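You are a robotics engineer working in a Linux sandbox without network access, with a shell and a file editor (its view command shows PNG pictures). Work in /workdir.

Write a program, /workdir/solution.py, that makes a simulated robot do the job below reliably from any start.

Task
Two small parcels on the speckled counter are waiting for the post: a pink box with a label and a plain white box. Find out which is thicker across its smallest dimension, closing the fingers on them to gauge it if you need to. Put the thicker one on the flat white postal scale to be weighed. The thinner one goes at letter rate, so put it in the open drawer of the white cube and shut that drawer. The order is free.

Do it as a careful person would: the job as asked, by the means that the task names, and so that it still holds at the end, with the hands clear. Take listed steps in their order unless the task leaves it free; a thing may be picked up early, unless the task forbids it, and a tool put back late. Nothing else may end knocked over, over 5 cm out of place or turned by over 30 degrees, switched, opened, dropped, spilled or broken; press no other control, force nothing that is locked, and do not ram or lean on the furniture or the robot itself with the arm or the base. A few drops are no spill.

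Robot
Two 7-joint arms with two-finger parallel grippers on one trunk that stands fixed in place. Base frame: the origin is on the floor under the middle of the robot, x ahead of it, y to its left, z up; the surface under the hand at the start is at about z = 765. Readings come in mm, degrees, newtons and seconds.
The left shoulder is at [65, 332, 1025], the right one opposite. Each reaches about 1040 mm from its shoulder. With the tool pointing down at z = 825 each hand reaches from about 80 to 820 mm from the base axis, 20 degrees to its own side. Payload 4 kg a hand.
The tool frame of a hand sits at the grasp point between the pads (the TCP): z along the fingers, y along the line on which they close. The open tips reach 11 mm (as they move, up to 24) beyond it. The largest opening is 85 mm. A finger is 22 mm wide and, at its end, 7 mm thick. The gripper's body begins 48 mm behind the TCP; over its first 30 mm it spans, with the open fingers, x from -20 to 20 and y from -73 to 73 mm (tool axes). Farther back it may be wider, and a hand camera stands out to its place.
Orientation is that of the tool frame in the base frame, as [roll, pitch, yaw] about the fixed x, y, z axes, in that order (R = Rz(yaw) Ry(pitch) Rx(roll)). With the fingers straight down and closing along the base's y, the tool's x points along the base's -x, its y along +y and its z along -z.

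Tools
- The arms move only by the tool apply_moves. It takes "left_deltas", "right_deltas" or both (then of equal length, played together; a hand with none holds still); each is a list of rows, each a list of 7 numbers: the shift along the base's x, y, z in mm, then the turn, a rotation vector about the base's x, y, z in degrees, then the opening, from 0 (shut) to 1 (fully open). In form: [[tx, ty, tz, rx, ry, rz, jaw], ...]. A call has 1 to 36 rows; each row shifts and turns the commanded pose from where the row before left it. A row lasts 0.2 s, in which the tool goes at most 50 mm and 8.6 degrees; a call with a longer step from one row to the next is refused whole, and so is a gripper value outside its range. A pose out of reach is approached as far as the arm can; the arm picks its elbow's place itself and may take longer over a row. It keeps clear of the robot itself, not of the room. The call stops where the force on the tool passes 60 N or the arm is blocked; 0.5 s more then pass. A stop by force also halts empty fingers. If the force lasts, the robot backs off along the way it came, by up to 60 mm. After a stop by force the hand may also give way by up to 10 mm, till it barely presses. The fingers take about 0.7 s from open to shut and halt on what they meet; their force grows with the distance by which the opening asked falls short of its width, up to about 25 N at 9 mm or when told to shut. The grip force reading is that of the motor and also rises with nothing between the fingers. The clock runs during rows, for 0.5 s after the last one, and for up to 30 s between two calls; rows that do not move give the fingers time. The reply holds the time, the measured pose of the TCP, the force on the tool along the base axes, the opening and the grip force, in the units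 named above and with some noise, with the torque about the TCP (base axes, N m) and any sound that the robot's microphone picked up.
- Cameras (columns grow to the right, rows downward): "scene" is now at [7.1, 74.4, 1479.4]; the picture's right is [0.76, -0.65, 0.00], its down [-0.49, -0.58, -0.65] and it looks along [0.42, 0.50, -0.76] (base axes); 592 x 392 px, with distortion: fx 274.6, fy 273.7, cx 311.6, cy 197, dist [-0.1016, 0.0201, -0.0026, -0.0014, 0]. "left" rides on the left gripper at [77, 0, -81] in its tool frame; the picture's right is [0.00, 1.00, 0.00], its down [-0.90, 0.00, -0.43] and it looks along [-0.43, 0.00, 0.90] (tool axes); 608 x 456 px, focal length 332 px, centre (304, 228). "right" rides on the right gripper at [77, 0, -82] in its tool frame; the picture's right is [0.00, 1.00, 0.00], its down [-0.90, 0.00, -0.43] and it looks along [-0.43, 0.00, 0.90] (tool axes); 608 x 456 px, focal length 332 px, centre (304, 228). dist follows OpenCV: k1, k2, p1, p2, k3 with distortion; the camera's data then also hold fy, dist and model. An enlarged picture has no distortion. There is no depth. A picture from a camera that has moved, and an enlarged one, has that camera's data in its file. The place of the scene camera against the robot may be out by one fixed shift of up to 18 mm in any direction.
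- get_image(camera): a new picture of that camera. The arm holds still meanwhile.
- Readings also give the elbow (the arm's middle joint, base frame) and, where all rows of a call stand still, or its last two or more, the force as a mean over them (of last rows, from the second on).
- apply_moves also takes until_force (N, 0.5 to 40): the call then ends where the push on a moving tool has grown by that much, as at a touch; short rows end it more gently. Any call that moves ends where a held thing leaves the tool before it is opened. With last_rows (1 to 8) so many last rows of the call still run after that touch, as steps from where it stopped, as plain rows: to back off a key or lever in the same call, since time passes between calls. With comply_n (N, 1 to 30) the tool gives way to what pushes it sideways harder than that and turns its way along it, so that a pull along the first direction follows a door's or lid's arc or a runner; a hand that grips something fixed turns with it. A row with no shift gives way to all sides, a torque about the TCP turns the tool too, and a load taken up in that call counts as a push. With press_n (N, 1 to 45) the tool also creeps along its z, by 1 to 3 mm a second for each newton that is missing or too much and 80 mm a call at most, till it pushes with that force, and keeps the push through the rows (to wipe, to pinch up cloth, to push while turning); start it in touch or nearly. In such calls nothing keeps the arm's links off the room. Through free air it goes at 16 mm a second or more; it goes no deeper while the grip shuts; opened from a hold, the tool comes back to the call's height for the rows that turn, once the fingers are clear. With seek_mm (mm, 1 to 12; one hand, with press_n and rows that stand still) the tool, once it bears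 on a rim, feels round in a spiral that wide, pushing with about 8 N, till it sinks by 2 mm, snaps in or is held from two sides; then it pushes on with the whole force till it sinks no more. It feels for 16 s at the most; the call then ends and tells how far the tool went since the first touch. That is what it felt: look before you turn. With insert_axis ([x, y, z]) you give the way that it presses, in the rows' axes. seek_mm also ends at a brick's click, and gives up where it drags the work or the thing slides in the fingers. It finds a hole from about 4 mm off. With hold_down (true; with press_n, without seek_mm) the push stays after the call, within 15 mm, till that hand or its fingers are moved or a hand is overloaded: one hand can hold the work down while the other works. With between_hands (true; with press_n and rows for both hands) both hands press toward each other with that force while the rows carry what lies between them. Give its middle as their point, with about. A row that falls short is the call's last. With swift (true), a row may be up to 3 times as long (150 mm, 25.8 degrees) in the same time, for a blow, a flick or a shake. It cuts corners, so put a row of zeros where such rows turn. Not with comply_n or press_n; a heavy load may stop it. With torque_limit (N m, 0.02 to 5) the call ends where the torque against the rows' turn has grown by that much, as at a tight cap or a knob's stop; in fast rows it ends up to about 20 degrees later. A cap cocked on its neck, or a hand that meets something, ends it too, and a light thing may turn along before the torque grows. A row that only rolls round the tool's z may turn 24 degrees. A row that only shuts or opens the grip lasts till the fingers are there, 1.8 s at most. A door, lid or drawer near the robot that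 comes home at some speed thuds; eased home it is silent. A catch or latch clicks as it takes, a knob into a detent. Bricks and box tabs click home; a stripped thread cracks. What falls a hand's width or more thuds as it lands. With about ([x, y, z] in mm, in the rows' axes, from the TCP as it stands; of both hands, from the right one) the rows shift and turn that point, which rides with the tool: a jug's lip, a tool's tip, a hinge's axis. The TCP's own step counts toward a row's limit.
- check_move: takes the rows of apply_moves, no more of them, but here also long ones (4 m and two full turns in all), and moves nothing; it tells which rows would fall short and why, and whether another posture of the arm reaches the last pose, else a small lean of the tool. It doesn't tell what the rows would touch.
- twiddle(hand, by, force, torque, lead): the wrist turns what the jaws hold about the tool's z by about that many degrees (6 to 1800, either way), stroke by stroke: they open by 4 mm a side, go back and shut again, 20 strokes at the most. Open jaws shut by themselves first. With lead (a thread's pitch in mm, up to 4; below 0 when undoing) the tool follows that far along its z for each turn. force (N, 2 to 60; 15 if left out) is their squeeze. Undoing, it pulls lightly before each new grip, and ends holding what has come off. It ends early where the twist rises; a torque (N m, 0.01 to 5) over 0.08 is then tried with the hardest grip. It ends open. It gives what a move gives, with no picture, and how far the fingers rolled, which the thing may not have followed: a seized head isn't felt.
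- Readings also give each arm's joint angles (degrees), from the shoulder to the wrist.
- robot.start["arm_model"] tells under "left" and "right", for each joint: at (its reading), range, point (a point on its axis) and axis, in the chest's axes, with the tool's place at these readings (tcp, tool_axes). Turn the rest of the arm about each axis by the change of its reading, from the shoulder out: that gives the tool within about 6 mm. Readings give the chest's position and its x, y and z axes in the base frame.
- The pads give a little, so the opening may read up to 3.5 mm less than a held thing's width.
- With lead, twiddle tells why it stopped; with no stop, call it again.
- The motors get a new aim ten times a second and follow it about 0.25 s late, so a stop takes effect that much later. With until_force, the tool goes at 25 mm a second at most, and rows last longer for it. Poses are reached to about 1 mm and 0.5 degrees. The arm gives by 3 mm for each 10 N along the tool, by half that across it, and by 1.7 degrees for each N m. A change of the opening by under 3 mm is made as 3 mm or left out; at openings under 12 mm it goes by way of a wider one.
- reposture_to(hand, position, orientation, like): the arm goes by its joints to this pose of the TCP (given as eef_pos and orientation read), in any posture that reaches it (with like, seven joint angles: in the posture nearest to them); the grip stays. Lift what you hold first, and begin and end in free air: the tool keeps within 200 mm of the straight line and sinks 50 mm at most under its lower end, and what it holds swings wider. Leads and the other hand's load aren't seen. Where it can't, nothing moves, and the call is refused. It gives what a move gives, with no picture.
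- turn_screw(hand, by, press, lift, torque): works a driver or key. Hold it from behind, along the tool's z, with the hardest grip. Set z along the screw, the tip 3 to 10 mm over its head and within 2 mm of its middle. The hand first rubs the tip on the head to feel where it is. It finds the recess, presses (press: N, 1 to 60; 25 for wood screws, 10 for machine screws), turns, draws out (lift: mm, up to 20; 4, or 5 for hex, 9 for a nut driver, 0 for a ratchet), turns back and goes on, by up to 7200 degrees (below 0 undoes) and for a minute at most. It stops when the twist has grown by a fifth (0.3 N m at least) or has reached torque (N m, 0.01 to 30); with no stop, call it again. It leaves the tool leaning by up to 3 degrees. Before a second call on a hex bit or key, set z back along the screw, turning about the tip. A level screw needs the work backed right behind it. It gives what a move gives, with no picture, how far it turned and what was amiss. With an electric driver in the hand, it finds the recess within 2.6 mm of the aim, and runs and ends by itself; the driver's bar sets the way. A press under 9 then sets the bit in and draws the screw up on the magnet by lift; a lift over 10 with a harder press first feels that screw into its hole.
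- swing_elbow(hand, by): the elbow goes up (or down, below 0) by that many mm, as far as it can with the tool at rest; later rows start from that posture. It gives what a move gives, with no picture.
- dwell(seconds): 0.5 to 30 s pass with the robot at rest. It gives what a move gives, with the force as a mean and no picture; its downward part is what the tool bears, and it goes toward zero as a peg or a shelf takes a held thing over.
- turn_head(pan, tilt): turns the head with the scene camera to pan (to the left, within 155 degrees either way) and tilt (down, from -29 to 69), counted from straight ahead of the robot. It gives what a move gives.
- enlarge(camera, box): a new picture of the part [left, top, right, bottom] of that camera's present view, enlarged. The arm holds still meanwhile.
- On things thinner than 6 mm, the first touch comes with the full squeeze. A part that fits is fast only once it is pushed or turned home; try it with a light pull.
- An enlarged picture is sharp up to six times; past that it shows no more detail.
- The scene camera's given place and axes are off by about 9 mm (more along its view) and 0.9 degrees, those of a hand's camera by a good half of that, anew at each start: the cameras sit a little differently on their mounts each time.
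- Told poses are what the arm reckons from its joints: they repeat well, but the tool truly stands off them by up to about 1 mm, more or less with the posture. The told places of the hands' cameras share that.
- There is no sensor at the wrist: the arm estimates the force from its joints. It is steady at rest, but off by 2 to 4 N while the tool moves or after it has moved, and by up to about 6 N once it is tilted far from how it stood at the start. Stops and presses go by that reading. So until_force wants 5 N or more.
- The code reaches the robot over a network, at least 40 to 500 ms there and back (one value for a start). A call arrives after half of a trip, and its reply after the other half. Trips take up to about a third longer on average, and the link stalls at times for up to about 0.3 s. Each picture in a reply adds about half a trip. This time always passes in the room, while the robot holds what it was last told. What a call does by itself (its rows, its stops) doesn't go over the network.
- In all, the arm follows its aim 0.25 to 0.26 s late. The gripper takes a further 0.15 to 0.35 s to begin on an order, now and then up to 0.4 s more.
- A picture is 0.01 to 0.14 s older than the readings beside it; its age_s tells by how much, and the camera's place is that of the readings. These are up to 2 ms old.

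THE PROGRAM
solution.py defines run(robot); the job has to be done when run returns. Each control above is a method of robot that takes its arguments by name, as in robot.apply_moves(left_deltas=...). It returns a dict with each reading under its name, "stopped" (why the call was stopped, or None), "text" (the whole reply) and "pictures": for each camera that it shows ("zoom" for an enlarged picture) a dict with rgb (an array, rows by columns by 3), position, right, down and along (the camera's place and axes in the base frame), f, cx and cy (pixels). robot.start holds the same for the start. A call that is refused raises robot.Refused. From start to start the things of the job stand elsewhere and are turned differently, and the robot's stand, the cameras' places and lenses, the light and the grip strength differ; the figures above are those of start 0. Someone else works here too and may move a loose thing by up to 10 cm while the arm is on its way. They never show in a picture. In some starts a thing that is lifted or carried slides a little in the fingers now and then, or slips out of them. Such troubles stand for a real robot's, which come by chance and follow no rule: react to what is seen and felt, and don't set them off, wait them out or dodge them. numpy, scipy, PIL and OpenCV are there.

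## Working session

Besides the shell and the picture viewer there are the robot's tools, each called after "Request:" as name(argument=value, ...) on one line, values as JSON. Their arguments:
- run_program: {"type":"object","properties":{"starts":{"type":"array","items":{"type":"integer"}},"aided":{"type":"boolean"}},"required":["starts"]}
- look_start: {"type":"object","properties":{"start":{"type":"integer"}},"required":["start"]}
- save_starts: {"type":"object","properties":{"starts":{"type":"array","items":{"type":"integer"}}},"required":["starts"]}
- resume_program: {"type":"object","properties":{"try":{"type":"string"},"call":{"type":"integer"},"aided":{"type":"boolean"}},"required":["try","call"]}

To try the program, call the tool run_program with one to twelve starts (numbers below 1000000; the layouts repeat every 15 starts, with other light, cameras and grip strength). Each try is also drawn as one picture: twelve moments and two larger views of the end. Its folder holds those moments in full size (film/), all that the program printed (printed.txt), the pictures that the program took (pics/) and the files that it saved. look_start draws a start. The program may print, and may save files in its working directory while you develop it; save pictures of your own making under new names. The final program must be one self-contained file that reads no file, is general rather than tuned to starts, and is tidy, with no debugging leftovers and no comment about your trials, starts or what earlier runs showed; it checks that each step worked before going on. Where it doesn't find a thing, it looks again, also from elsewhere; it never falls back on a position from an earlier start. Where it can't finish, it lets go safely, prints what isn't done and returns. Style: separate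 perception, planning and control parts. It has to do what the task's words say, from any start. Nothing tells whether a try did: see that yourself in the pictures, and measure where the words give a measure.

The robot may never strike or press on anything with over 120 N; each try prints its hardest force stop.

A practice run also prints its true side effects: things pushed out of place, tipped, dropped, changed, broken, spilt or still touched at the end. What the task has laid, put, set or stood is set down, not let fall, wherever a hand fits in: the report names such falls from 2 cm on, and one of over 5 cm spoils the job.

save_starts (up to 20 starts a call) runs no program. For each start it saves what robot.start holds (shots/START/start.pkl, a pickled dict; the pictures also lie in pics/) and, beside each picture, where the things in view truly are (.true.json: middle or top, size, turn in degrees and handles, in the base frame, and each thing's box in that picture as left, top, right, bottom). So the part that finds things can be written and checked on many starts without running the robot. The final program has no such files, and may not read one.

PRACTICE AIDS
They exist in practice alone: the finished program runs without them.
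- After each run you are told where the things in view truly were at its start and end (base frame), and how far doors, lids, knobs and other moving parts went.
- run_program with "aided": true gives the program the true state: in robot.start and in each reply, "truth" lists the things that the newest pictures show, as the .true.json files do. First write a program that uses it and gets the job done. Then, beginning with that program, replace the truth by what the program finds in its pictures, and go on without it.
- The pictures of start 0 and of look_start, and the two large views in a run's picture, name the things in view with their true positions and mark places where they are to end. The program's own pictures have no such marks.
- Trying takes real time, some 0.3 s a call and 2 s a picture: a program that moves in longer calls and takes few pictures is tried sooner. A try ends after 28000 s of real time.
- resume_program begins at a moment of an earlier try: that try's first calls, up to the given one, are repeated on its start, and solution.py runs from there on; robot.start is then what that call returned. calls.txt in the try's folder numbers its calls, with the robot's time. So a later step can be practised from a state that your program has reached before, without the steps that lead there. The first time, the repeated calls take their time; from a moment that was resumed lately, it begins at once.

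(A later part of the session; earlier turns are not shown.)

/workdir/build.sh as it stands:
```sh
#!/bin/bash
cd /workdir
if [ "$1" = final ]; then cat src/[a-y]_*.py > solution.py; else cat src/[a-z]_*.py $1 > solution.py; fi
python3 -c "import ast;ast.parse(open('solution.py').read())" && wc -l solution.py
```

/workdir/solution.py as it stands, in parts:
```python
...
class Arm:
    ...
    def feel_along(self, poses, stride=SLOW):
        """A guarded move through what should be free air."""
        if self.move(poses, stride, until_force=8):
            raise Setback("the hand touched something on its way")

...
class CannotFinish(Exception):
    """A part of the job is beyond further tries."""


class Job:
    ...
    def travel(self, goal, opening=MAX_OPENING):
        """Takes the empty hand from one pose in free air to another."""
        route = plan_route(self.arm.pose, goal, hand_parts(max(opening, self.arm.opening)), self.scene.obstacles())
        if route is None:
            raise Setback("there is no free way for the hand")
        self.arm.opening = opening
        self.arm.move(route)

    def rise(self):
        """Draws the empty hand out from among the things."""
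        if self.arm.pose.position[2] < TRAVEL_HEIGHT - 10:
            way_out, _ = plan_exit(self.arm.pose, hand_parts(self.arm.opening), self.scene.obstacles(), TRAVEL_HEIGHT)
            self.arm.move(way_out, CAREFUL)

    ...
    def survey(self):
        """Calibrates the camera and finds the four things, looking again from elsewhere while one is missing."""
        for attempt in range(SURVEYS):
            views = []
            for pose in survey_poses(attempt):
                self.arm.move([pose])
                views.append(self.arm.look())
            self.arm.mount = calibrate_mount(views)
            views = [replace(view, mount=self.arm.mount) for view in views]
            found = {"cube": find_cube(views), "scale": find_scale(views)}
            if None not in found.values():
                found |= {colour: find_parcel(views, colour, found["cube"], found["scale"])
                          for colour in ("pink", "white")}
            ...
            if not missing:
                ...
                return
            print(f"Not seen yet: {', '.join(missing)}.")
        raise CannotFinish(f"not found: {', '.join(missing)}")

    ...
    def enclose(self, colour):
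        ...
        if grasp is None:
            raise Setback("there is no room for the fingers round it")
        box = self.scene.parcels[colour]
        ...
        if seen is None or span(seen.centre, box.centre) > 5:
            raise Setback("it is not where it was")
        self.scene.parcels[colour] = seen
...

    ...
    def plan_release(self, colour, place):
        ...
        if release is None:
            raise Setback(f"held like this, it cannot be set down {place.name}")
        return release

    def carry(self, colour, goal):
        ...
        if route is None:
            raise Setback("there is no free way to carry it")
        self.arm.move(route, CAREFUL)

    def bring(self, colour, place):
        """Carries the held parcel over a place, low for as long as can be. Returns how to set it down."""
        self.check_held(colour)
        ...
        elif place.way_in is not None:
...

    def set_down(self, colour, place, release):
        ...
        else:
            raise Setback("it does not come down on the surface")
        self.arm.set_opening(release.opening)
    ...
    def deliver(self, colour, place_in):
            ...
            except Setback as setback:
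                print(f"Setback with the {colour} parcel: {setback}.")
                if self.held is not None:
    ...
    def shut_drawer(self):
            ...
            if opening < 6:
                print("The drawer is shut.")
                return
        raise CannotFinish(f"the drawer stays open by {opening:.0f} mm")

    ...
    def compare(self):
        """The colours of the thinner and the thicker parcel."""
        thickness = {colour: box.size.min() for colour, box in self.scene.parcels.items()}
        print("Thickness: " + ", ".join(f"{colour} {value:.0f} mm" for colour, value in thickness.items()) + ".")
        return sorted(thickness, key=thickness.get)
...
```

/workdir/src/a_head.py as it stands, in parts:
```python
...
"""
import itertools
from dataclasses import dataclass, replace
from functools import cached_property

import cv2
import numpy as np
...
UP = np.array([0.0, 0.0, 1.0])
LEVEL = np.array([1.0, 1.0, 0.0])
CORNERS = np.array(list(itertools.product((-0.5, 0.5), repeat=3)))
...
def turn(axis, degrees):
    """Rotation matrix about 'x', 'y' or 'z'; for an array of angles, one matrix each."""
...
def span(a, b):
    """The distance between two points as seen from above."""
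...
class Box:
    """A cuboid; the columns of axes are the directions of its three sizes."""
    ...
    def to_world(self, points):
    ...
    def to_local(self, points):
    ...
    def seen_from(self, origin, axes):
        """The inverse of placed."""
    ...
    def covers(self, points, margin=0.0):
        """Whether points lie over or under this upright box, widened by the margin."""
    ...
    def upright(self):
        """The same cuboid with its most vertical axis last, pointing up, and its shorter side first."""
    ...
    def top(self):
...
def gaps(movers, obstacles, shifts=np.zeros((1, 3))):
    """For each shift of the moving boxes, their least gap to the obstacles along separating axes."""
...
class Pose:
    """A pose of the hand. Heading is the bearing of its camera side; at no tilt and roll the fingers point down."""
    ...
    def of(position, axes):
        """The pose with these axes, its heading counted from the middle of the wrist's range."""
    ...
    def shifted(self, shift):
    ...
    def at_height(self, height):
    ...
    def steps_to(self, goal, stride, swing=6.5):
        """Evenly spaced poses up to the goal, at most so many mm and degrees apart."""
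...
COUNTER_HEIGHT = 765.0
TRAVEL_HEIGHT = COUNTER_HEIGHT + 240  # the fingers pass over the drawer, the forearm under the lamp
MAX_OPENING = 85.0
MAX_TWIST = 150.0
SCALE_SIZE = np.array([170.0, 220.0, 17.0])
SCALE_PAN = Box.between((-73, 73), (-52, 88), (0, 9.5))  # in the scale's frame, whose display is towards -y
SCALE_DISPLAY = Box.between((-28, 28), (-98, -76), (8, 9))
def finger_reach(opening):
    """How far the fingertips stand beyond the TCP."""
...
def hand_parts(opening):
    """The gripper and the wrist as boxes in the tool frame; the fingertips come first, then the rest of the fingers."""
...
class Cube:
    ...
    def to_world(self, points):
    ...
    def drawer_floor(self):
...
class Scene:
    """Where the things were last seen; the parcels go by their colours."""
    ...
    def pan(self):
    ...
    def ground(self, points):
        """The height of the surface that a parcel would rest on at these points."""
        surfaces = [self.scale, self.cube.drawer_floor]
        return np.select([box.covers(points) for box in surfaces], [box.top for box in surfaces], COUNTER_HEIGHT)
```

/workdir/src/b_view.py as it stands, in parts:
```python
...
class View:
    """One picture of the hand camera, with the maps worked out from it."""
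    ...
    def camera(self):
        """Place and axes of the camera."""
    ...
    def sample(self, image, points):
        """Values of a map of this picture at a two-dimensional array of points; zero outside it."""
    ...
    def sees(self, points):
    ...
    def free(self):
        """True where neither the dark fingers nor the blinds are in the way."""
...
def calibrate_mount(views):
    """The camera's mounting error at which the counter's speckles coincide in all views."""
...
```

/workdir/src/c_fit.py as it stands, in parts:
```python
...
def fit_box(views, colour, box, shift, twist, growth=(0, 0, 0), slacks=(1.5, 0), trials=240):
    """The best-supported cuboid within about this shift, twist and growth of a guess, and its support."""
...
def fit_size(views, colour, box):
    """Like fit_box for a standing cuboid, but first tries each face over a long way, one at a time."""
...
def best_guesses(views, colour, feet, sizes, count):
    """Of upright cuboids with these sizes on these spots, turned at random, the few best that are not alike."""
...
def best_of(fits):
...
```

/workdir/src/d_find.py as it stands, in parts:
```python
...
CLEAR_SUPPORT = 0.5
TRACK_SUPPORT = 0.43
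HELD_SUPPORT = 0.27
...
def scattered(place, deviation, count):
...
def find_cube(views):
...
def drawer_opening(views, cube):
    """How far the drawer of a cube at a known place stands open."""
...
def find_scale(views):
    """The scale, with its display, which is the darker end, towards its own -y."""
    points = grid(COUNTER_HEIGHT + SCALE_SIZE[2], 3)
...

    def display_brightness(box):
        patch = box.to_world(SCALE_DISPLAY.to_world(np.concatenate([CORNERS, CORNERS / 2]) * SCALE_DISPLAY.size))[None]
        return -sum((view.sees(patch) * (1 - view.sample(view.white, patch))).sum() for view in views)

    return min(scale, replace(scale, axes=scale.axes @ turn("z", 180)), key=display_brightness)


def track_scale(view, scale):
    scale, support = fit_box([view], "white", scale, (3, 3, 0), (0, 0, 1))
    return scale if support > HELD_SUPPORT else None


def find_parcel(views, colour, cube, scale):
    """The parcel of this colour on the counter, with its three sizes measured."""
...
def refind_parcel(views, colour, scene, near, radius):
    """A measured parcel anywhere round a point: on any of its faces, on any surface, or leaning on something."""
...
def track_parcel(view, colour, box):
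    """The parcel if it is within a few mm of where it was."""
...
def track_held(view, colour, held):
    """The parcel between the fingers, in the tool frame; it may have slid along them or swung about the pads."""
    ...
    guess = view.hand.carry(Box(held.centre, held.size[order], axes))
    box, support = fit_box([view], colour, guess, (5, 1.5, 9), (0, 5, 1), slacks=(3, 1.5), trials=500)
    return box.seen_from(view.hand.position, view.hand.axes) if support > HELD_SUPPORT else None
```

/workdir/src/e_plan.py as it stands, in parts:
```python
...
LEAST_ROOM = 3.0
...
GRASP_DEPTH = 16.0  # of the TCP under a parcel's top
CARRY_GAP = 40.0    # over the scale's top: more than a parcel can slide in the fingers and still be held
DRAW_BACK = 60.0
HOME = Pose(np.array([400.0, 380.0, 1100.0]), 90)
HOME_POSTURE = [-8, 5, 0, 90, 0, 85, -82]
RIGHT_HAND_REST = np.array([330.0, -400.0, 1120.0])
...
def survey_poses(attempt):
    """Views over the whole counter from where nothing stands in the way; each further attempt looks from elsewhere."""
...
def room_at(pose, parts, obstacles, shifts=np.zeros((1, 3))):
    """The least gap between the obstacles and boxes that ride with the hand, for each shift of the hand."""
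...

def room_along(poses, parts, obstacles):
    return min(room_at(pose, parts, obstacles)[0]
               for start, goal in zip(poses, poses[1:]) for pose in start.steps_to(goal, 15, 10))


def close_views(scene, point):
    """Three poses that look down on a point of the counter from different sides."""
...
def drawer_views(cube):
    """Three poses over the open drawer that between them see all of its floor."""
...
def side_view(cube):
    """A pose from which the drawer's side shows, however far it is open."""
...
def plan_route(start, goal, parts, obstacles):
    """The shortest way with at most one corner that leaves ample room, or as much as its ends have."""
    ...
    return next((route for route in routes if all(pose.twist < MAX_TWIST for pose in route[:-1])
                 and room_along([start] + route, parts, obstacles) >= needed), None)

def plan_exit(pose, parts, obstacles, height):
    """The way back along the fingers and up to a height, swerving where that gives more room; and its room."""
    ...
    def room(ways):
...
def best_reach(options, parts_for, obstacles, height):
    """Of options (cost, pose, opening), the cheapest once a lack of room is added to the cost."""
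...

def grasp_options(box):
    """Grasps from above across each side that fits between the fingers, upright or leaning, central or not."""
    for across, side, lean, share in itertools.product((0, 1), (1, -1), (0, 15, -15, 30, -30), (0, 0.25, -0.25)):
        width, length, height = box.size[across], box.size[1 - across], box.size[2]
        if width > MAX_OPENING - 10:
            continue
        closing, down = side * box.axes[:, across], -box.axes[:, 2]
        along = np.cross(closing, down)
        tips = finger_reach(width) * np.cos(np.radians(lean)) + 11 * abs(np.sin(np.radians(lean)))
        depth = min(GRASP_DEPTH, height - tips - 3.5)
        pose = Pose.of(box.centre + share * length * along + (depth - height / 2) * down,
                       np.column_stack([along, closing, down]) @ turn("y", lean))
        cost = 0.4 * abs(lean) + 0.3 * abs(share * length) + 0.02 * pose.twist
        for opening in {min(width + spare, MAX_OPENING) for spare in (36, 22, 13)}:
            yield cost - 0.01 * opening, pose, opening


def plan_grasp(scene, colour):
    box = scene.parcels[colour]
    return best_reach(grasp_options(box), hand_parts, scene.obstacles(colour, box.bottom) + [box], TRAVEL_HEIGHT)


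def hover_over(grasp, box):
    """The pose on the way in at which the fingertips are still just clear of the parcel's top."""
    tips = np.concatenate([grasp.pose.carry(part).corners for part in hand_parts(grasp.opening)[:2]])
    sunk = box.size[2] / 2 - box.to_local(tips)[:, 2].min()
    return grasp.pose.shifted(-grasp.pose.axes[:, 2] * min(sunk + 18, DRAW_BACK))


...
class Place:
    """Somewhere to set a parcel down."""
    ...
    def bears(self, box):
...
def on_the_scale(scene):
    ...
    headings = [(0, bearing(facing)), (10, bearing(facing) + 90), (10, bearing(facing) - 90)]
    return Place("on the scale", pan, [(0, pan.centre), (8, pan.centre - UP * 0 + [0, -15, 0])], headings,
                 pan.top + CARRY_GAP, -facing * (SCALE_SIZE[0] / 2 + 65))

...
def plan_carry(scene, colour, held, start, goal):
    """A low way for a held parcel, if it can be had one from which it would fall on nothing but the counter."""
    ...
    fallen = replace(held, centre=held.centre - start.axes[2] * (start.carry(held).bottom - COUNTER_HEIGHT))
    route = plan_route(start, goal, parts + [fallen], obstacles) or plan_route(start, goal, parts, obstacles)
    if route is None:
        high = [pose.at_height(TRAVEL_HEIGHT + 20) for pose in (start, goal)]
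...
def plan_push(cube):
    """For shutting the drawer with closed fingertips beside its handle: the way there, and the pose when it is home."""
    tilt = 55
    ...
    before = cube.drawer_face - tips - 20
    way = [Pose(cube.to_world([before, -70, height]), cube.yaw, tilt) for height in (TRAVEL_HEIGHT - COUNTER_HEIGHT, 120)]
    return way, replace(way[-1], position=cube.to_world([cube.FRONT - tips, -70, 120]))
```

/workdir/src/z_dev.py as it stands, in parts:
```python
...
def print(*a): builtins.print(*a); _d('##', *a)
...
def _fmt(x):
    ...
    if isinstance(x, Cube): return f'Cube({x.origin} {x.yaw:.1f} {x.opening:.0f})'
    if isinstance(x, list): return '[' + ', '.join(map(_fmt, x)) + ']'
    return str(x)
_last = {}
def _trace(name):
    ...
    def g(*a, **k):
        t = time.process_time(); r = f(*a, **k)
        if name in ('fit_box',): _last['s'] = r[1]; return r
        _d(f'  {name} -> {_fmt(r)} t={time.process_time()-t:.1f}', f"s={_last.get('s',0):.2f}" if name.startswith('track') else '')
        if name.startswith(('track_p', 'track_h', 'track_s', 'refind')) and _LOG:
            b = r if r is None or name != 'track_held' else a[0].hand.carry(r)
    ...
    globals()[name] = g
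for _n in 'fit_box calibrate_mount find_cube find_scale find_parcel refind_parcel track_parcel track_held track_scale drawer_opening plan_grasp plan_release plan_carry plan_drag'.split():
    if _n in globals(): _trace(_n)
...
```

View /workdir/viz/sheet.png

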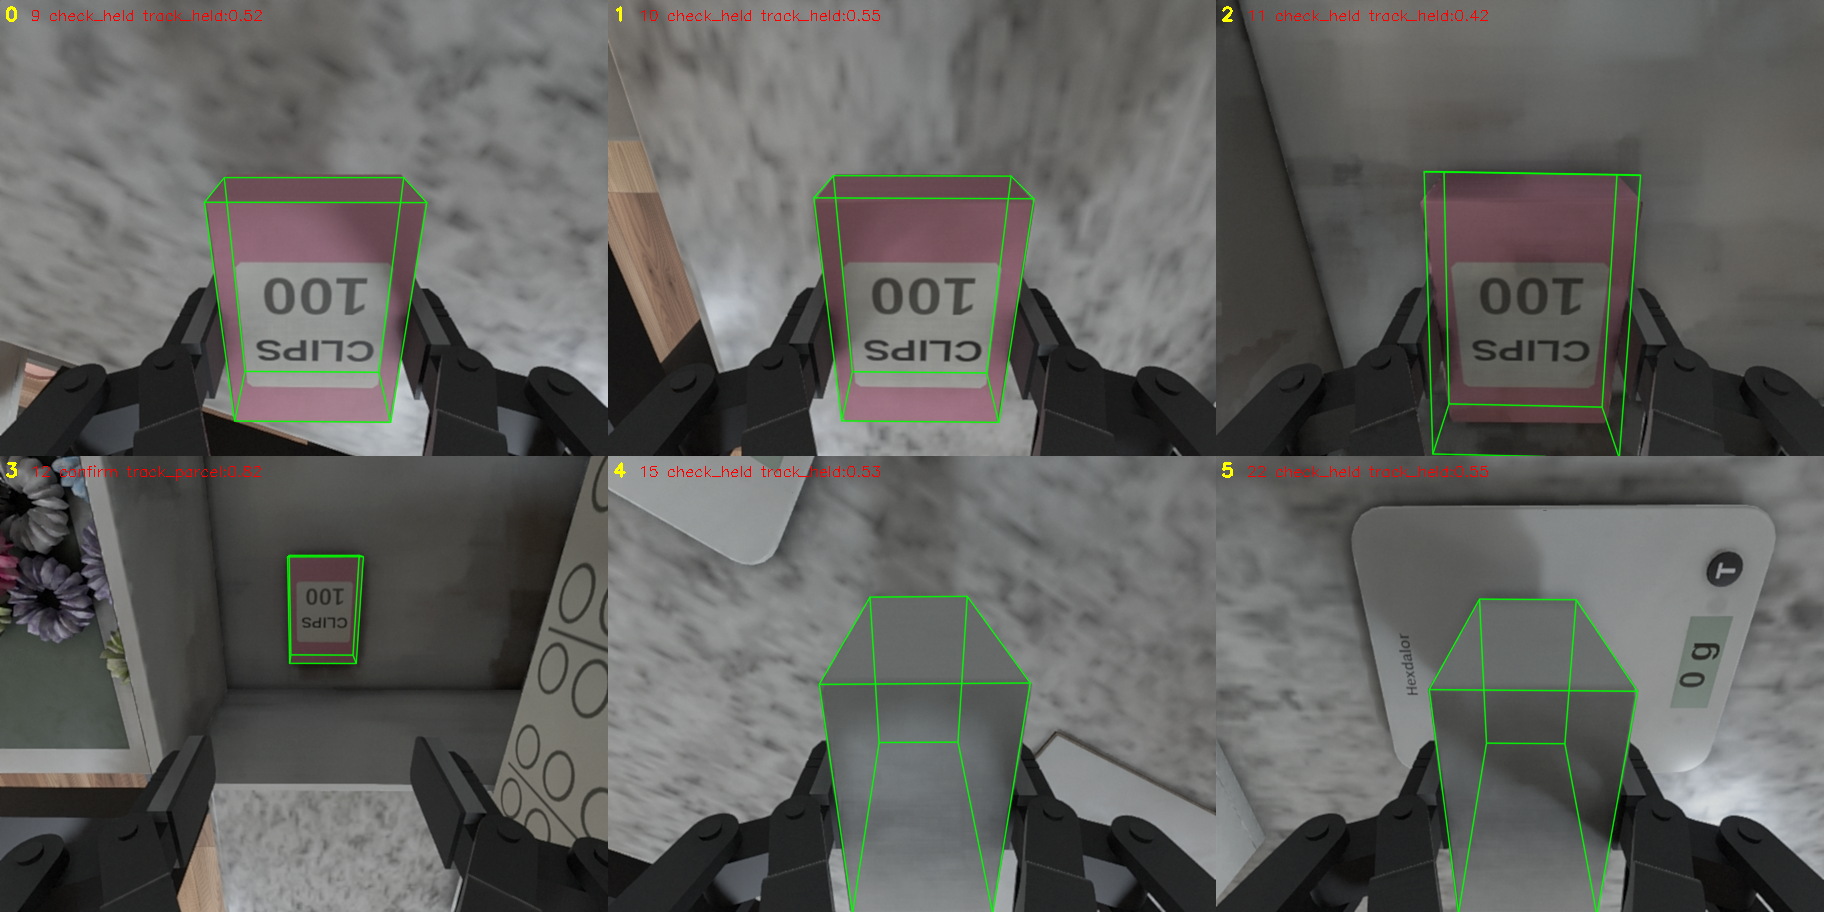

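```bash
cd /workdir && cp -r src src_v1 && python3 - <<'EOF'
import re
def sub(path, old, new, count=1):
    s=open(path).read()
    assert s.count(old)>=1, (path, old)
    open(path,'w').write(s.replace(old,new,count))

# ---- head
sub('src/a_head.py','''        return np.select([box.covers(points) for box in surfaces], [box.top for box in surfaces], COUNTER_HEIGHT)
''','''        return np.select([box.covers(points) for box in surfaces], [box.top for box in surfaces], COUNTER_HEIGHT)

    def settled(self, box):
        """A parcel as it would stand if it came straight down on what is under it."""
        box = box.upright()
        return Box(box.centre * LEVEL + UP * (self.ground(box.centre) + box.size[2] / 2), box.size, turn("z", box.yaw))
''')

# ---- find
sub('src/d_find.py','''    def display_brightness(box):
        patch = box.to_world(SCALE_DISPLAY.to_world(np.concatenate([CORNERS, CORNERS / 2]) * SCALE_DISPLAY.size))[None]
        return -sum((view.sees(patch) * (1 - view.sample(view.white, patch))).sum() for view in views)

    return min(scale, replace(scale, axes=scale.axes @ turn("z", 180)), key=display_brightness)


def track_scale(view, scale):
    scale, support = fit_box([view], "white", scale, (3, 3, 0), (0, 0, 1))
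    return scale if support > HELD_SUPPORT else None
''','''    def markings(box):
        patch = box.to_world(SCALE_DISPLAY.to_world(np.concatenate([CORNERS, CORNERS / 2]) * SCALE_DISPLAY.size))[None]
        return sum((view.sees(patch) * (1 - view.sample(view.white, patch))).sum() for view in views)

    return max(scale, replace(scale, axes=scale.axes @ turn("z", 180)), key=markings)


def shifted_scale(view, scale):
    """The scale at its new place, if the picture shows that it was moved."""
    _, staying = fit_box([view], "white", scale, (3, 3, 0), (0, 0, 1))
    feet = scattered(scale.centre - UP * scale.size / 2, 60, 20000)
    moved, support = best_of(fit_box([view], "white", guess, (6, 6, 0), (0, 0, 3))
                             for guess in best_guesses([view], "white", feet, np.tile(scale.size, (len(feet), 1)), 6))
    if support < max(TRACK_SUPPORT, staying + 0.15):
        return None
    return moved if moved.axes[:, 0] @ scale.axes[:, 0] > 0 else replace(moved, axes=moved.axes @ turn("z", 180))
''')
sub('src/d_find.py','"""The scale, with its display, which is the darker end, towards its own -y."""','"""The scale, with the end that bears its display towards its own -y."""')
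sub('src/d_find.py','''    box, support = fit_box([view], colour, guess, (5, 1.5, 9), (0, 5, 1), slacks=(3, 1.5), trials=500)
''','''    starts = [replace(guess, centre=guess.centre + slide * view.hand.axes[:, 2]) for slide in (0, 10, 20, 30)]
    box, support = best_of(fit_box([view], colour, start, shift, (0, swing, 1), slacks=(3, 1.5))
                           for start in starts for shift, swing in (((2, 1.5, 3), 1.5), ((5, 1.5, 6), 6)))
''')

# ---- plan
sub('src/e_plan.py','''def room_along(poses, parts, obstacles):
    return min(room_at(pose, parts, obstacles)[0]
               for start, goal in zip(poses, poses[1:]) for pose in start.steps_to(goal, 15, 10))
''','''def has_room(poses, parts, obstacles, needed):
    """Whether the straight ways from pose to pose leave this much room."""
    return all(room_at(pose, parts, obstacles)[0] >= needed
               for start, goal in zip(poses, poses[1:]) for pose in start.steps_to(goal, 15, 10))
''')
sub('src/e_plan.py','''                 and room_along([start] + route, parts, obstacles) >= needed), None)''','''                 and has_room([start] + route, parts, obstacles, needed)), None)''')
sub('src/e_plan.py','''def grasp_options(box):
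    """Grasps from above across each side that fits between the fingers, upright or leaning, central or not."""
    for across, side, lean, share in itertools.product((0, 1), (1, -1), (0, 15, -15, 30, -30), (0, 0.25, -0.25)):
        width, length, height = box.size[across], box.size[1 - across], box.size[2]
        if width > MAX_OPENING - 10:
            continue
        closing, down = side * box.axes[:, across], -box.axes[:, 2]
        along = np.cross(closing, down)
        tips = finger_reach(width) * np.cos(np.radians(lean)) + 11 * abs(np.sin(np.radians(lean)))
        depth = min(GRASP_DEPTH, height - tips - 3.5)
        pose = Pose.of(box.centre + share * length * along + (depth - height / 2) * down,
                       np.column_stack([along, closing, down]) @ turn("y", lean))
        cost = 0.4 * abs(lean) + 0.3 * abs(share * length) + 0.02 * pose.twist
        for opening in {min(width + spare, MAX_OPENING) for spare in (36, 22, 13)}:
            yield cost - 0.01 * opening, pose, opening


def plan_grasp(scene, colour):
    box = scene.parcels[colour]
    return best_reach(grasp_options(box), hand_parts, scene.obstacles(colour, box.bottom) + [box], TRAVEL_HEIGHT)


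def hover_over(grasp, box):
    """The pose on the way in at which the fingertips are still just clear of the parcel's top."""
    tips = np.concatenate([grasp.pose.carry(part).corners for part in hand_parts(grasp.opening)[:2]])
    sunk = box.size[2] / 2 - box.to_local(tips)[:, 2].min()
    return grasp.pose.shifted(-grasp.pose.axes[:, 2] * min(sunk + 18, DRAW_BACK))
''','''def fingertips(pose, opening):
    return np.concatenate([pose.carry(part).corners for part in hand_parts(opening)[:2]])


def grasp_options(box):
    """Grasps from above across the narrower side, upright or leaning, central or not."""
    width, length, height = box.size
    if width > MAX_OPENING - 10:
        return
    for side, lean, share in itertools.product((1, -1), (0, 15, -15, 30, -30), (0, 0.25, -0.25)):
        closing, down = side * box.axes[:, 0], -box.axes[:, 2]
        along = np.cross(closing, down)
        pose = Pose.of(box.centre + share * length * along + (GRASP_DEPTH - height / 2) * down,
                       np.column_stack([along, closing, down]) @ turn("y", lean))
        pose = pose.shifted(down / down[2] * max(box.bottom + 3.5 - fingertips(pose, width)[:, 2].min(), 0))
        cost = 0.4 * np.hypot(pose.tilt, pose.roll) + 0.3 * abs(share * length) + 0.02 * pose.twist
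        for opening in {min(width + spare, MAX_OPENING) for spare in (36, 22, 13)}:
            yield cost - 0.01 * opening, pose, opening


def plan_grasp(scene, colour):
    box = scene.parcels[colour]
    return best_reach(grasp_options(box), hand_parts, scene.obstacles(colour, box.bottom) + [box], TRAVEL_HEIGHT)


def plan_drag(scene, colour):
    """For a hemmed-in parcel: where the shut fingertips press on its top, and the shift that draws it free."""
    box = scene.parcels[colour]
    obstacles = scene.obstacles(colour, box.bottom)
    shifts = np.array([turn("z", angle) @ [length, 0, 0] for length in (25, 50) for angle in range(0, 360, 30)])
    before, halfway, after = (gaps([box], obstacles, share * shifts) for share in (0, 0.5, 1))
    shift = shifts[np.argmax(np.where(halfway > before - 1, np.minimum(after, 45), -np.inf))]

    def options():
        for heading, tilt, share in itertools.product(range(-180, 180, 45), (0, 15, 30), (0, 0.3)):
            spot = box.to_world(UP * box.size / 2) + share * box.size[0] * shift / np.linalg.norm(shift)
            pose = Pose.of(spot, Pose(spot, heading, -tilt).axes)
            pose = pose.shifted(-pose.axes[:, 2] * finger_reach(0) + UP * 11 * np.sin(np.radians(tilt)))
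            if has_room([pose, pose.shifted(shift)], hand_parts(0), obstacles, LEAST_ROOM):
                yield 0.3 * tilt + 10 * share + 0.02 * pose.twist, pose, 0

    touch = best_reach(options(), hand_parts, obstacles, TRAVEL_HEIGHT)
    return touch and (touch, shift)


def hover_over(reach, box):
    """The pose on the way in at which the fingertips are still just clear of the parcel's top."""
    sunk = box.size[2] / 2 - box.to_local(fingertips(reach.pose, reach.opening))[:, 2].min()
    return reach.pose.shifted(-reach.pose.axes[:, 2] * min(sunk + 18, DRAW_BACK))
''')
sub('src/e_plan.py','''    return Place("on the scale", pan, [(0, pan.centre), (8, pan.centre - UP * 0 + [0, -15, 0])], headings,
                 pan.top + CARRY_GAP, -facing * (SCALE_SIZE[0] / 2 + 65))''','''    spots = [(0, pan.centre), (8, pan.to_world([0, -15, 0]))]
    return Place("on the scale", pan, spots, headings, pan.top + CARRY_GAP, -facing * (SCALE_SIZE[0] / 2 + 65))''')
sub('src/e_plan.py','''    route = plan_route(start, goal, parts + [fallen], obstacles) or plan_route(start, goal, parts, obstacles)
''','''    route = None
    if all(scene.ground(pose.position) == COUNTER_HEIGHT for pose in (start, goal)):
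        route = plan_route(start, goal, parts + [fallen], obstacles)
    route = route or plan_route(start, goal, parts, obstacles)
''')
sub('src/e_plan.py','''    way = [Pose(cube.to_world([before, -70, height]), cube.yaw, tilt) for height in (TRAVEL_HEIGHT - COUNTER_HEIGHT, 120)]
    return way, replace(way[-1], position=cube.to_world([cube.FRONT - tips, -70, 120]))''','''    ready = Pose(cube.to_world([before, -70, 120]), cube.yaw, tilt)
    home = replace(ready, position=cube.to_world([cube.FRONT - tips, -70, 120]))
    return [ready.at_height(TRAVEL_HEIGHT), ready], home''')
sub('src/e_plan.py','''    """For shutting the drawer with closed fingertips beside its handle: the way there, and the pose when it is home."""''','''    """For shutting the drawer with the fingertips beside its handle: the way there, and the pose when it is home."""''')
EOF
cat > src/f_ctl.py <<'EOF'


# ======================================================================================================================
# Control: the robot's calls
# ======================================================================================================================

MAX_ROWS = 36
FAST, CAREFUL, SLOW, CREEP = 36.0, 16.0, 5.0, 2.0  # mm a row
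SQUEEZE = 3.2  # mm by which the opening asked falls short of a parcel's width: firm, yet light for a carton


class Setback(Exception):
    """A step did not work out; it may when it is tried afresh."""


class Arm:
    """The left arm with its gripper and camera."""

    def __init__(self, robot):
        self.robot, self.reading = robot, robot.start
        self.opening, self.holding = MAX_OPENING, False
        self.mount = np.zeros(6)

    @property
    def pose(self):
        axes = Rotation.from_euler("xyz", self.reading["left_orientation"], degrees=True).as_matrix()
        return Pose.of(self.reading["left_eef_pos"], axes)

    @property
    def width(self):
        return self.reading["left_gripper_width"]

    @property
    def grip_force(self):
        return self.reading["left_gripper_force"]

    @property
    def force(self):
        return np.array(self.reading["left_contact_force"])

    def command(self, control, **arguments):
        try:
            self.reading = control(**arguments)
        except self.robot.Refused as refusal:
            raise Setback(f"the robot refused a move ({refusal})") from refusal

    def get_ready(self):
        """Takes the right hand out of the way and the left one home, with its elbow up and its wrist unwound."""
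        rows = 14
        left = [*(HOME.position - self.pose.position), 0, 0, (HOME.heading - self.pose.heading - 90) % 360 - 270]
        right = [*(RIGHT_HAND_REST - self.reading["right_eef_pos"]), 0, 0, -70]
        self.command(self.robot.apply_moves, left_deltas=[[*(np.array(left) / rows).tolist(), 1]] * rows,
                     right_deltas=[[*(np.array(right) / rows).tolist(), 1]] * rows)
        self.unwind()

    def unwind(self):
        """Goes home by the joints from high in free air."""
        self.command(self.robot.reposture_to, hand="left", position=HOME.position.tolist(),
                     orientation=[180, 0, HOME.heading], like=HOME_POSTURE)

    def look(self):
        picture = self.robot.get_image(camera="left")["pictures"]["left"]
        return View(picture, self.pose, self.width, self.mount)

    def move(self, poses, stride=FAST, **guard):
        """Goes through the poses in straight lines. Tells whether it ended early at a touch, given until_force."""
        track = [self.pose]
        for pose in poses:
            track += track[-1].steps_to(pose, stride)
        rows = [[*(b.position - a.position).tolist(),
                 *Rotation.from_matrix(b.axes @ a.axes.T).as_rotvec(degrees=True).tolist(), self.opening / MAX_OPENING]
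                for a, b in zip(track, track[1:])]
        for first in range(0, len(rows), MAX_ROWS):
            self.command(self.robot.apply_moves, left_deltas=rows[first:first + MAX_ROWS], **guard)
            stopped = self.reading["stopped"] or ""
            if self.holding and (self.grip_force < 1.5 or "left the tool" in stopped):
                self.holding = False
                raise Setback("it slipped out of the fingers")
            if "until_force" in guard and "as much as was asked" in stopped:
                return True
            if stopped:
                raise Setback(f"the arm {stopped}")
        if np.linalg.norm(self.pose.position - track[-1].position) > 10:
            raise Setback("the arm fell short of its aim")
        return False

    def feel_along(self, poses):
        """A guarded move through what should be free air."""
        if self.move(poses, SLOW, until_force=8):
            raise Setback("the hand touched something on its way")

    def touch(self, shift):
        """Creeps along a shift till the hand or its load bears on something. Tells whether it does."""
        return self.move([self.pose.shifted(shift)], CREEP, until_force=6)

    def push(self, goal, most):
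        """Pushes on to a pose, unless that takes more than so much force. Tells whether it got there."""
        way = goal.position - self.pose.position
        for _ in range(4):
            if not self.move([goal], SLOW, until_force=14):
                return True
            if -self.force @ way / np.linalg.norm(way) > most:
                break
        return False

    def set_opening(self, opening):
        self.opening, self.holding = float(np.clip(opening, 0, MAX_OPENING)), False
        self.command(self.robot.apply_moves, left_deltas=[[0, 0, 0, 0, 0, 0, self.opening / MAX_OPENING]])

    def gauge(self, expected):
        """Closes the fingers in small steps till they bear on something about this wide, and tells its width."""
        for opening in np.arange(min(expected + 6, self.opening - 3.3), expected - 8, -3.3):
            self.set_opening(opening)
            if self.grip_force > 1.5:
                return self.width + 0.25 * (self.width - self.opening)
        raise Setback("the fingers closed on nothing")

    def grip(self, expected):
        width = self.gauge(expected)
        if abs(width - self.opening - SQUEEZE) > 0.7:
            self.set_opening(width + 3.5)
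            self.set_opening(width - SQUEEZE)
        if self.grip_force < 3:
            raise Setback("the fingers did not take hold")
        self.holding = True
EOF
cat > src/g_job.py <<'EOF'


# ======================================================================================================================
# The job
# ======================================================================================================================

ATTEMPTS = 12
SURVEYS = 3
DOUBT = 6.0  # mm: a smaller difference in thickness than this is not trusted from afar


class CannotFinish(Exception):
    """A part of the job is beyond further tries."""


class Job:
    def __init__(self, robot):
        self.arm = Arm(robot)
        self.scene = None
        self.colour = None  # of the parcel that is being dealt with
        self.held = None    # that parcel in the tool frame, from when it is taken till it is put down or missed

    @property
    def parcel(self):
        return self.scene.parcels[self.colour]

    @parcel.setter
    def parcel(self, box):
        self.scene.parcels[self.colour] = box

    # Getting about and looking

    def travel(self, goal, opening=MAX_OPENING):
        """Takes the empty hand from one pose in free air to another."""
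        route = plan_route(self.arm.pose, goal, hand_parts(max(opening, self.arm.opening)), self.scene.obstacles())
        if route is None:
            raise Setback("there is no free way for the hand")
        self.arm.opening = opening
        self.arm.move(route)

    def rise(self):
        """Draws the empty hand out from among the things."""
        if self.arm.pose.position[2] < TRAVEL_HEIGHT - 10:
            way_out, _ = plan_exit(self.arm.pose, hand_parts(self.arm.opening), self.scene.obstacles(), TRAVEL_HEIGHT)
            self.arm.move(way_out, CAREFUL)

    def views_from(self, poses):
        views = []
        for pose in poses:
            self.travel(pose)
            views.append(self.arm.look())
        return views

    def survey(self):
        """Calibrates the camera and finds the four things, looking again from elsewhere while one is missing."""
        for attempt in range(SURVEYS):
            views = []
            for pose in survey_poses(attempt):
                self.arm.move([pose])
                views.append(self.arm.look())
            self.arm.mount = calibrate_mount(views)
            views = [replace(view, mount=self.arm.mount) for view in views]
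            found = {"cube": find_cube(views), "scale": find_scale(views)}
            if None not in found.values():
                found |= {colour: find_parcel(views, colour, found["cube"], found["scale"])
                          for colour in ("pink", "white")}
            missing = [name for name, thing in found.items() if thing is None]
            if not missing:
                self.scene = Scene(found.pop("cube"), found.pop("scale"), found)
                return
            print(f"Not seen yet: {', '.join(missing)}.")
        raise CannotFinish(f"not found: {', '.join(missing)}")

    def relocate(self):
        """Looks for the parcel round where it should be and in the drawer, then all over the counter."""
        cube, near = self.scene.cube, self.parcel.centre
        searches = [(close_views(self.scene, near), near, 220)]
        if cube.opening > 100:
            inside = (drawer_views(cube), cube.to_world([cube.drawer_middle, 0, 0]), 200)
            searches.insert(0 if cube.drawer_floor.covers(near, 10) else 1, inside)
        searches += [(survey_poses(attempt), HOME.position, 600) for attempt in range(SURVEYS)]
        for poses, middle, radius in searches:
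            box = refind_parcel(self.views_from(poses), self.colour, self.scene, middle, radius)
            if box is not None:
                self.parcel = box
                return
        raise CannotFinish("it is nowhere to be seen")

    def check_held(self):
        view = self.arm.look()
        self.held = track_held(view, self.colour, self.held) or self.held
        return view

    def check_scale(self, view, parcel):
        self.scene.scale = shifted_scale(replace(view, blinds=(parcel,)), self.scene.scale) or self.scene.scale

    def check_drawer(self):
        """Looks how far the drawer stands open."""
        cube = self.scene.cube
        opening = drawer_opening(self.views_from([side_view(cube)]), cube)
        if abs(opening - cube.opening) > 15:
            self.scene.cube = replace(cube, opening=opening)
        return opening

    # Taking a parcel

    def approach(self, reach):
        """Goes to just above a pose at the parcel and has a last look. Returns the pose, corrected by that look."""
        expected = self.parcel
        self.travel(reach.way_out[-1], reach.opening)
        self.arm.move(reach.way_out[-2::-1] + [hover_over(reach, expected)], CAREFUL)
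        seen = track_parcel(self.arm.look(), self.colour, expected)
        if seen is None or span(seen.centre, expected.centre) > 5:
            raise Setback("it is not where it was")
        self.parcel = seen
        return reach.pose.shifted(seen.centre - expected.centre)

    def drag_free(self):
        """Draws the parcel away from what hems it in, with the fingertips on its top."""
        drag = plan_drag(self.scene, self.colour)
        if drag is None:
            raise CannotFinish("there is no room for the fingers at it")
        reach, shift = drag
        pose = self.approach(reach)
        if not self.arm.touch(pose.position - self.arm.pose.position + 8 * pose.axes[:, 2]):
            raise Setback("the fingertips did not meet it")
        self.arm.move([self.arm.pose.shifted(shift)], SLOW, press_n=6)
        self.parcel = replace(self.parcel, centre=self.parcel.centre + shift)
        self.rise()
        self.relocate()

    def enclose(self):
        """Puts the open fingers round the parcel's narrower side."""
        if self.parcel.size[0] > WIDEST_GRASP:
            raise CannotFinish("it lies so that it is too wide for the fingers")
        grasp = plan_grasp(self.scene, self.colour)
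        if grasp is None:
            self.drag_free()
            grasp = plan_grasp(self.scene, self.colour)
        if grasp is None:
            raise Setback("there is no room for the fingers round it")
        self.arm.feel_along([self.approach(grasp)])

    def pick_up(self):
        self.enclose()
        self.arm.grip(self.parcel.size[0])
        hand = self.arm.pose
        held = self.parcel.seen_from(hand.position, hand.axes)
        self.held = replace(held, centre=held.centre * [1, 0, 1])
        lift = max(self.scene.scale.top + CARRY_GAP - self.parcel.bottom, 25)
        self.arm.move([hand.shifted(hand.axes[:, 2] * lift / hand.axes[2, 2])], CAREFUL)
        self.check_held()

    # Putting it down

    def plan_release(self, place):
        release = plan_release(self.scene, self.colour, place, self.held, self.arm.pose)
        if release is None:
            raise Setback(f"held like this, it cannot be set down {place.name}")
        return release

    def carry(self, goal):
        route = plan_carry(self.scene, self.colour, self.held, self.arm.pose, goal)
        if route is None:
            raise Setback("there is no free way to carry it")
        self.arm.move(route, CAREFUL)

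    def lift_out(self, height):
        """Raises the held parcel from among the things."""
        parts, obstacles = hand_parts(self.arm.width) + [self.held], self.scene.obstacles(self.colour)
        self.arm.feel_along(plan_exit(self.arm.pose, parts, obstacles, height)[0])

    def bring(self, place_in):
        """Carries the held parcel over a place, low for as long as can be. Returns how to set it down."""
        place = place_in(self.scene)
        release = self.plan_release(place)
        if place.surface.covers(self.arm.pose.carry(self.held).centre):
            low = release.pose.at_height(self.arm.pose.position[2])
            parts = hand_parts(self.arm.width) + [self.held]
            if has_room([self.arm.pose, low], parts, self.scene.obstacles(self.colour), LEAST_ROOM):
                self.arm.feel_along([low])
                return replace(release, way_out=[low])
            self.lift_out(release.way_out[-1].position[2])
        elif place.way_in is not None:
            self.carry(release.way_out[-1].shifted(place.way_in + UP * (self.scene.scale.top + CARRY_GAP - place.rim)))
            view = self.check_held()
            if place_in is on_the_scale:
                self.check_scale(view, self.arm.pose.carry(self.held))
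            release = self.plan_release(place_in(self.scene))
            self.arm.move([self.arm.pose.at_height(release.way_out[-1].position[2])], CAREFUL)
        self.carry(release.way_out[-1])
        return release

    def set_down(self, place_in):
        """Brings the held parcel to a place, lowers it till it rests, lets go and draws the hand out."""
        release, level = self.bring(place_in), place_in(self.scene).surface.top
        above = release.pose.shifted(-release.pose.axes[:, 2] * 18)
        self.arm.move(release.way_out[-2::-1] + [above], SLOW, until_force=8)
        for _ in range(3):
            self.check_held()
            gap = self.arm.pose.carry(self.held).bottom - level
            if gap > 45:
                raise Setback("the hand touched something on its way")
            self.arm.touch(-UP * (max(gap, 0) + 10))
            if self.arm.pose.carry(self.held).bottom - level < 6:
                self.let_go(release.opening)
                return
        raise Setback("it does not come down on the surface")

    def let_go(self, opening):
        if self.held is not None:
            self.parcel, self.held = self.scene.settled(self.arm.pose.carry(self.held)), None
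        self.arm.set_opening(opening)
        self.rise()

    def free_hand(self):
        """Empties the hand after a setback and takes it up; what it still holds is set down on the counter."""
        if self.arm.holding:
            with suppress(Setback):
                if self.scene.cube.drawer_floor.covers(self.arm.pose.position, 10):
                    self.lift_out(TRAVEL_HEIGHT)
                self.set_down(partial(on_the_counter, near=self.arm.pose.position))
        if self.arm.holding:
            with suppress(Setback):
                self.arm.move([self.arm.pose.at_height(COUNTER_HEIGHT)], SLOW, until_force=6)
        self.let_go(max(self.arm.opening, self.arm.width + 16) if self.arm.opening else 0)

    def confirm(self, place_in):
        """Checks that the parcel is seen to rest on the place."""
        view = self.arm.look()
        seen = track_parcel(view, self.colour, self.parcel)
        if seen is None:
            self.relocate()
        else:
            self.parcel = seen
        if place_in is on_the_scale:
            self.check_scale(view, self.parcel)
        place = place_in(self.scene)
        if not place.bears(self.parcel):
            raise Setback(f"it does not rest well {place.name}")

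    def with_parcel(self, colour, action):
        """Does something with a parcel; after each setback it frees the hand, finds the parcel and begins afresh."""
        self.colour = colour
        for attempt in range(ATTEMPTS):
            try:
                if attempt:
                    self.free_hand()
                    self.relocate()
                return action()
            except Setback as setback:
                print(f"Setback with the {colour} parcel: {setback}.")
        raise CannotFinish("none of the tries worked")

    # The steps

    def measure(self):
        """The parcel's thickness: between the fingers if it stands on edge, else by a close look."""
        if self.parcel.size[2] < self.parcel.size[0]:
            views = self.views_from(close_views(self.scene, self.parcel.centre))
            box, support = fit_size(views, self.colour, self.parcel)
            if support < CLEAR_SUPPORT:
                raise Setback("it is not where it was")
            return box.size.min()
        self.enclose()
        opening = self.arm.opening
        thickness = self.arm.gauge(self.parcel.size[0])
        self.let_go(opening)
        return thickness

    def compare(self):
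        """The colours of the thinner and the thicker parcel."""
        thickness = {colour: box.size.min() for colour, box in self.scene.parcels.items()}
        if abs(thickness["pink"] - thickness["white"]) < DOUBT:
            thickness = {colour: self.with_parcel(colour, self.measure) for colour in thickness}
        print("Thickness: " + ", ".join(f"{colour} {value:.0f} mm" for colour, value in thickness.items()) + ".")
        return sorted(thickness, key=thickness.get)

    def deliver(self, colour, place_in):
        def attempt():
            self.pick_up()
            self.set_down(place_in)
            self.confirm(place_in)

        try:
            self.with_parcel(colour, attempt)
        except CannotFinish:
            self.free_hand()
            if not place_in(self.scene).bears(self.parcel):
                raise
            self.confirm(place_in)
            print(f"The {colour} parcel fell into its place and could not be laid afresh.")
        print(f"The {colour} parcel is {place_in(self.scene).name}.")

    def shut_drawer(self):
        for _ in range(3):
            way, home = plan_push(self.scene.cube)
            inward = turn("z", self.scene.cube.yaw)[:, 0]
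            try:
                self.travel(way[0], opening=0)
                self.arm.move(way[1:], CAREFUL)
                if self.arm.push(home.shifted(-12 * inward), most=22):
                    self.arm.move([home.shifted(8 * inward)], 1, until_force=7)
                self.arm.move([self.arm.pose.shifted(-70 * inward), self.arm.pose.shifted(-110 * inward + 110 * UP)])
            except Setback as setback:
                print(f"Setback with the drawer: {setback}.")
                self.rise()
            opening = self.check_drawer()
            if opening < 6:
                print("The drawer is shut.")
                return
        raise CannotFinish(f"the drawer stays open by {opening:.0f} mm")

    def post(self, colour):
        self.check_drawer()
        self.deliver(colour, in_the_drawer)
        self.shut_drawer()

    def weigh(self, colour):
        self.deliver(colour, on_the_scale)

    def steps(self):
        """The two halves of the job; the thicker parcel goes first if it may be in the way of the thinner one."""
        thin, thick = self.compare()
        steps = [(f"posting the {thin} parcel in the drawer and shutting it", partial(self.post, thin)),
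                 (f"putting the {thick} parcel on the scale", partial(self.weigh, thick))]
        grasp = plan_grasp(self.scene, thin)
        return steps if grasp and grasp.room > 10 and abs(grasp.pose.tilt) < 5 else steps[::-1]

    def try_to(self, name, step):
        """Does a step and returns its result; where it cannot be finished, says so and frees the hand."""
        try:
            return step()
        except (Setback, CannotFinish) as trouble:
            print(f"Not done: {name} ({trouble}).")
            if self.scene is not None:
                with suppress(Setback):
                    self.free_hand()
            return None

    def prepare(self):
        self.arm.get_ready()
        self.survey()
        return self.steps()


def run(robot):
    job = Job(robot)
    steps = job.try_to("finding and comparing the parcels, nor any of the rest", job.prepare)
    if steps:
        for name, step in steps + [("taking the hand clear", partial(job.travel, HOME))]:
            job.try_to(name, step)
EOF
python3 - <<'EOF'
def sub(path, old, new, count=1):
    s=open(path).read()
    assert s.count(old)>=1, (path, old)
    open(path,'w').write(s.replace(old,new,count))
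import os; os.chdir('/workdir')
sub('src/a_head.py','''import itertools
from dataclasses import dataclass, replace
from functools import cached_property
''','''import itertools
from contextlib import suppress
from dataclasses import dataclass, replace
from functools import cached_property, partial
''')
sub('src/a_head.py','''MAX_OPENING = 85.0
''','''MAX_OPENING = 85.0
WIDEST_GRASP = 75.0
''')
sub('src/e_plan.py','''    if width > MAX_OPENING - 10:
        return
''','')
sub('src/z_dev.py',"track_held track_scale","track_held shifted_scale")
sub('src/z_dev.py',"'track_s', 'refind'","'shifted_s', 'refind'")
sub('src/z_dev.py',"    if isinstance(x, list):","    if isinstance(x, (list, tuple)):")
sub('src/z_dev.py',"if name in ('fit_box',): _last['s'] = r[1]; return r","if name in ('best_of', 'fit_box'): _last['s'] = r[1]; return r")
sub('src/z_dev.py',"'fit_box calibrate_mount","'best_of fit_box calibrate_mount")
sub('src/z_dev.py',"if name.startswith('track') else ''","if name.startswith(('track','refind','shifted','find')) else ''")
EOF
./build.sh; awk 'length>120{print FILENAME": "FNR}' src/[a-y]*.py; ls runs/008_start0; cat runs/008_start0/printed.txt | head -20
```

```text
1493 solution.py
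calib2.pkl
calls.txt
film
film.png
log.pkl
out.txt
pics
printed.txt
solution.py
Thickness: pink 24 mm, white 48 mm.
The pink parcel is in the drawer.
The drawer is shut.
Setback with the white parcel: it slipped out of the fingers.
The white parcel is on the scale.
```

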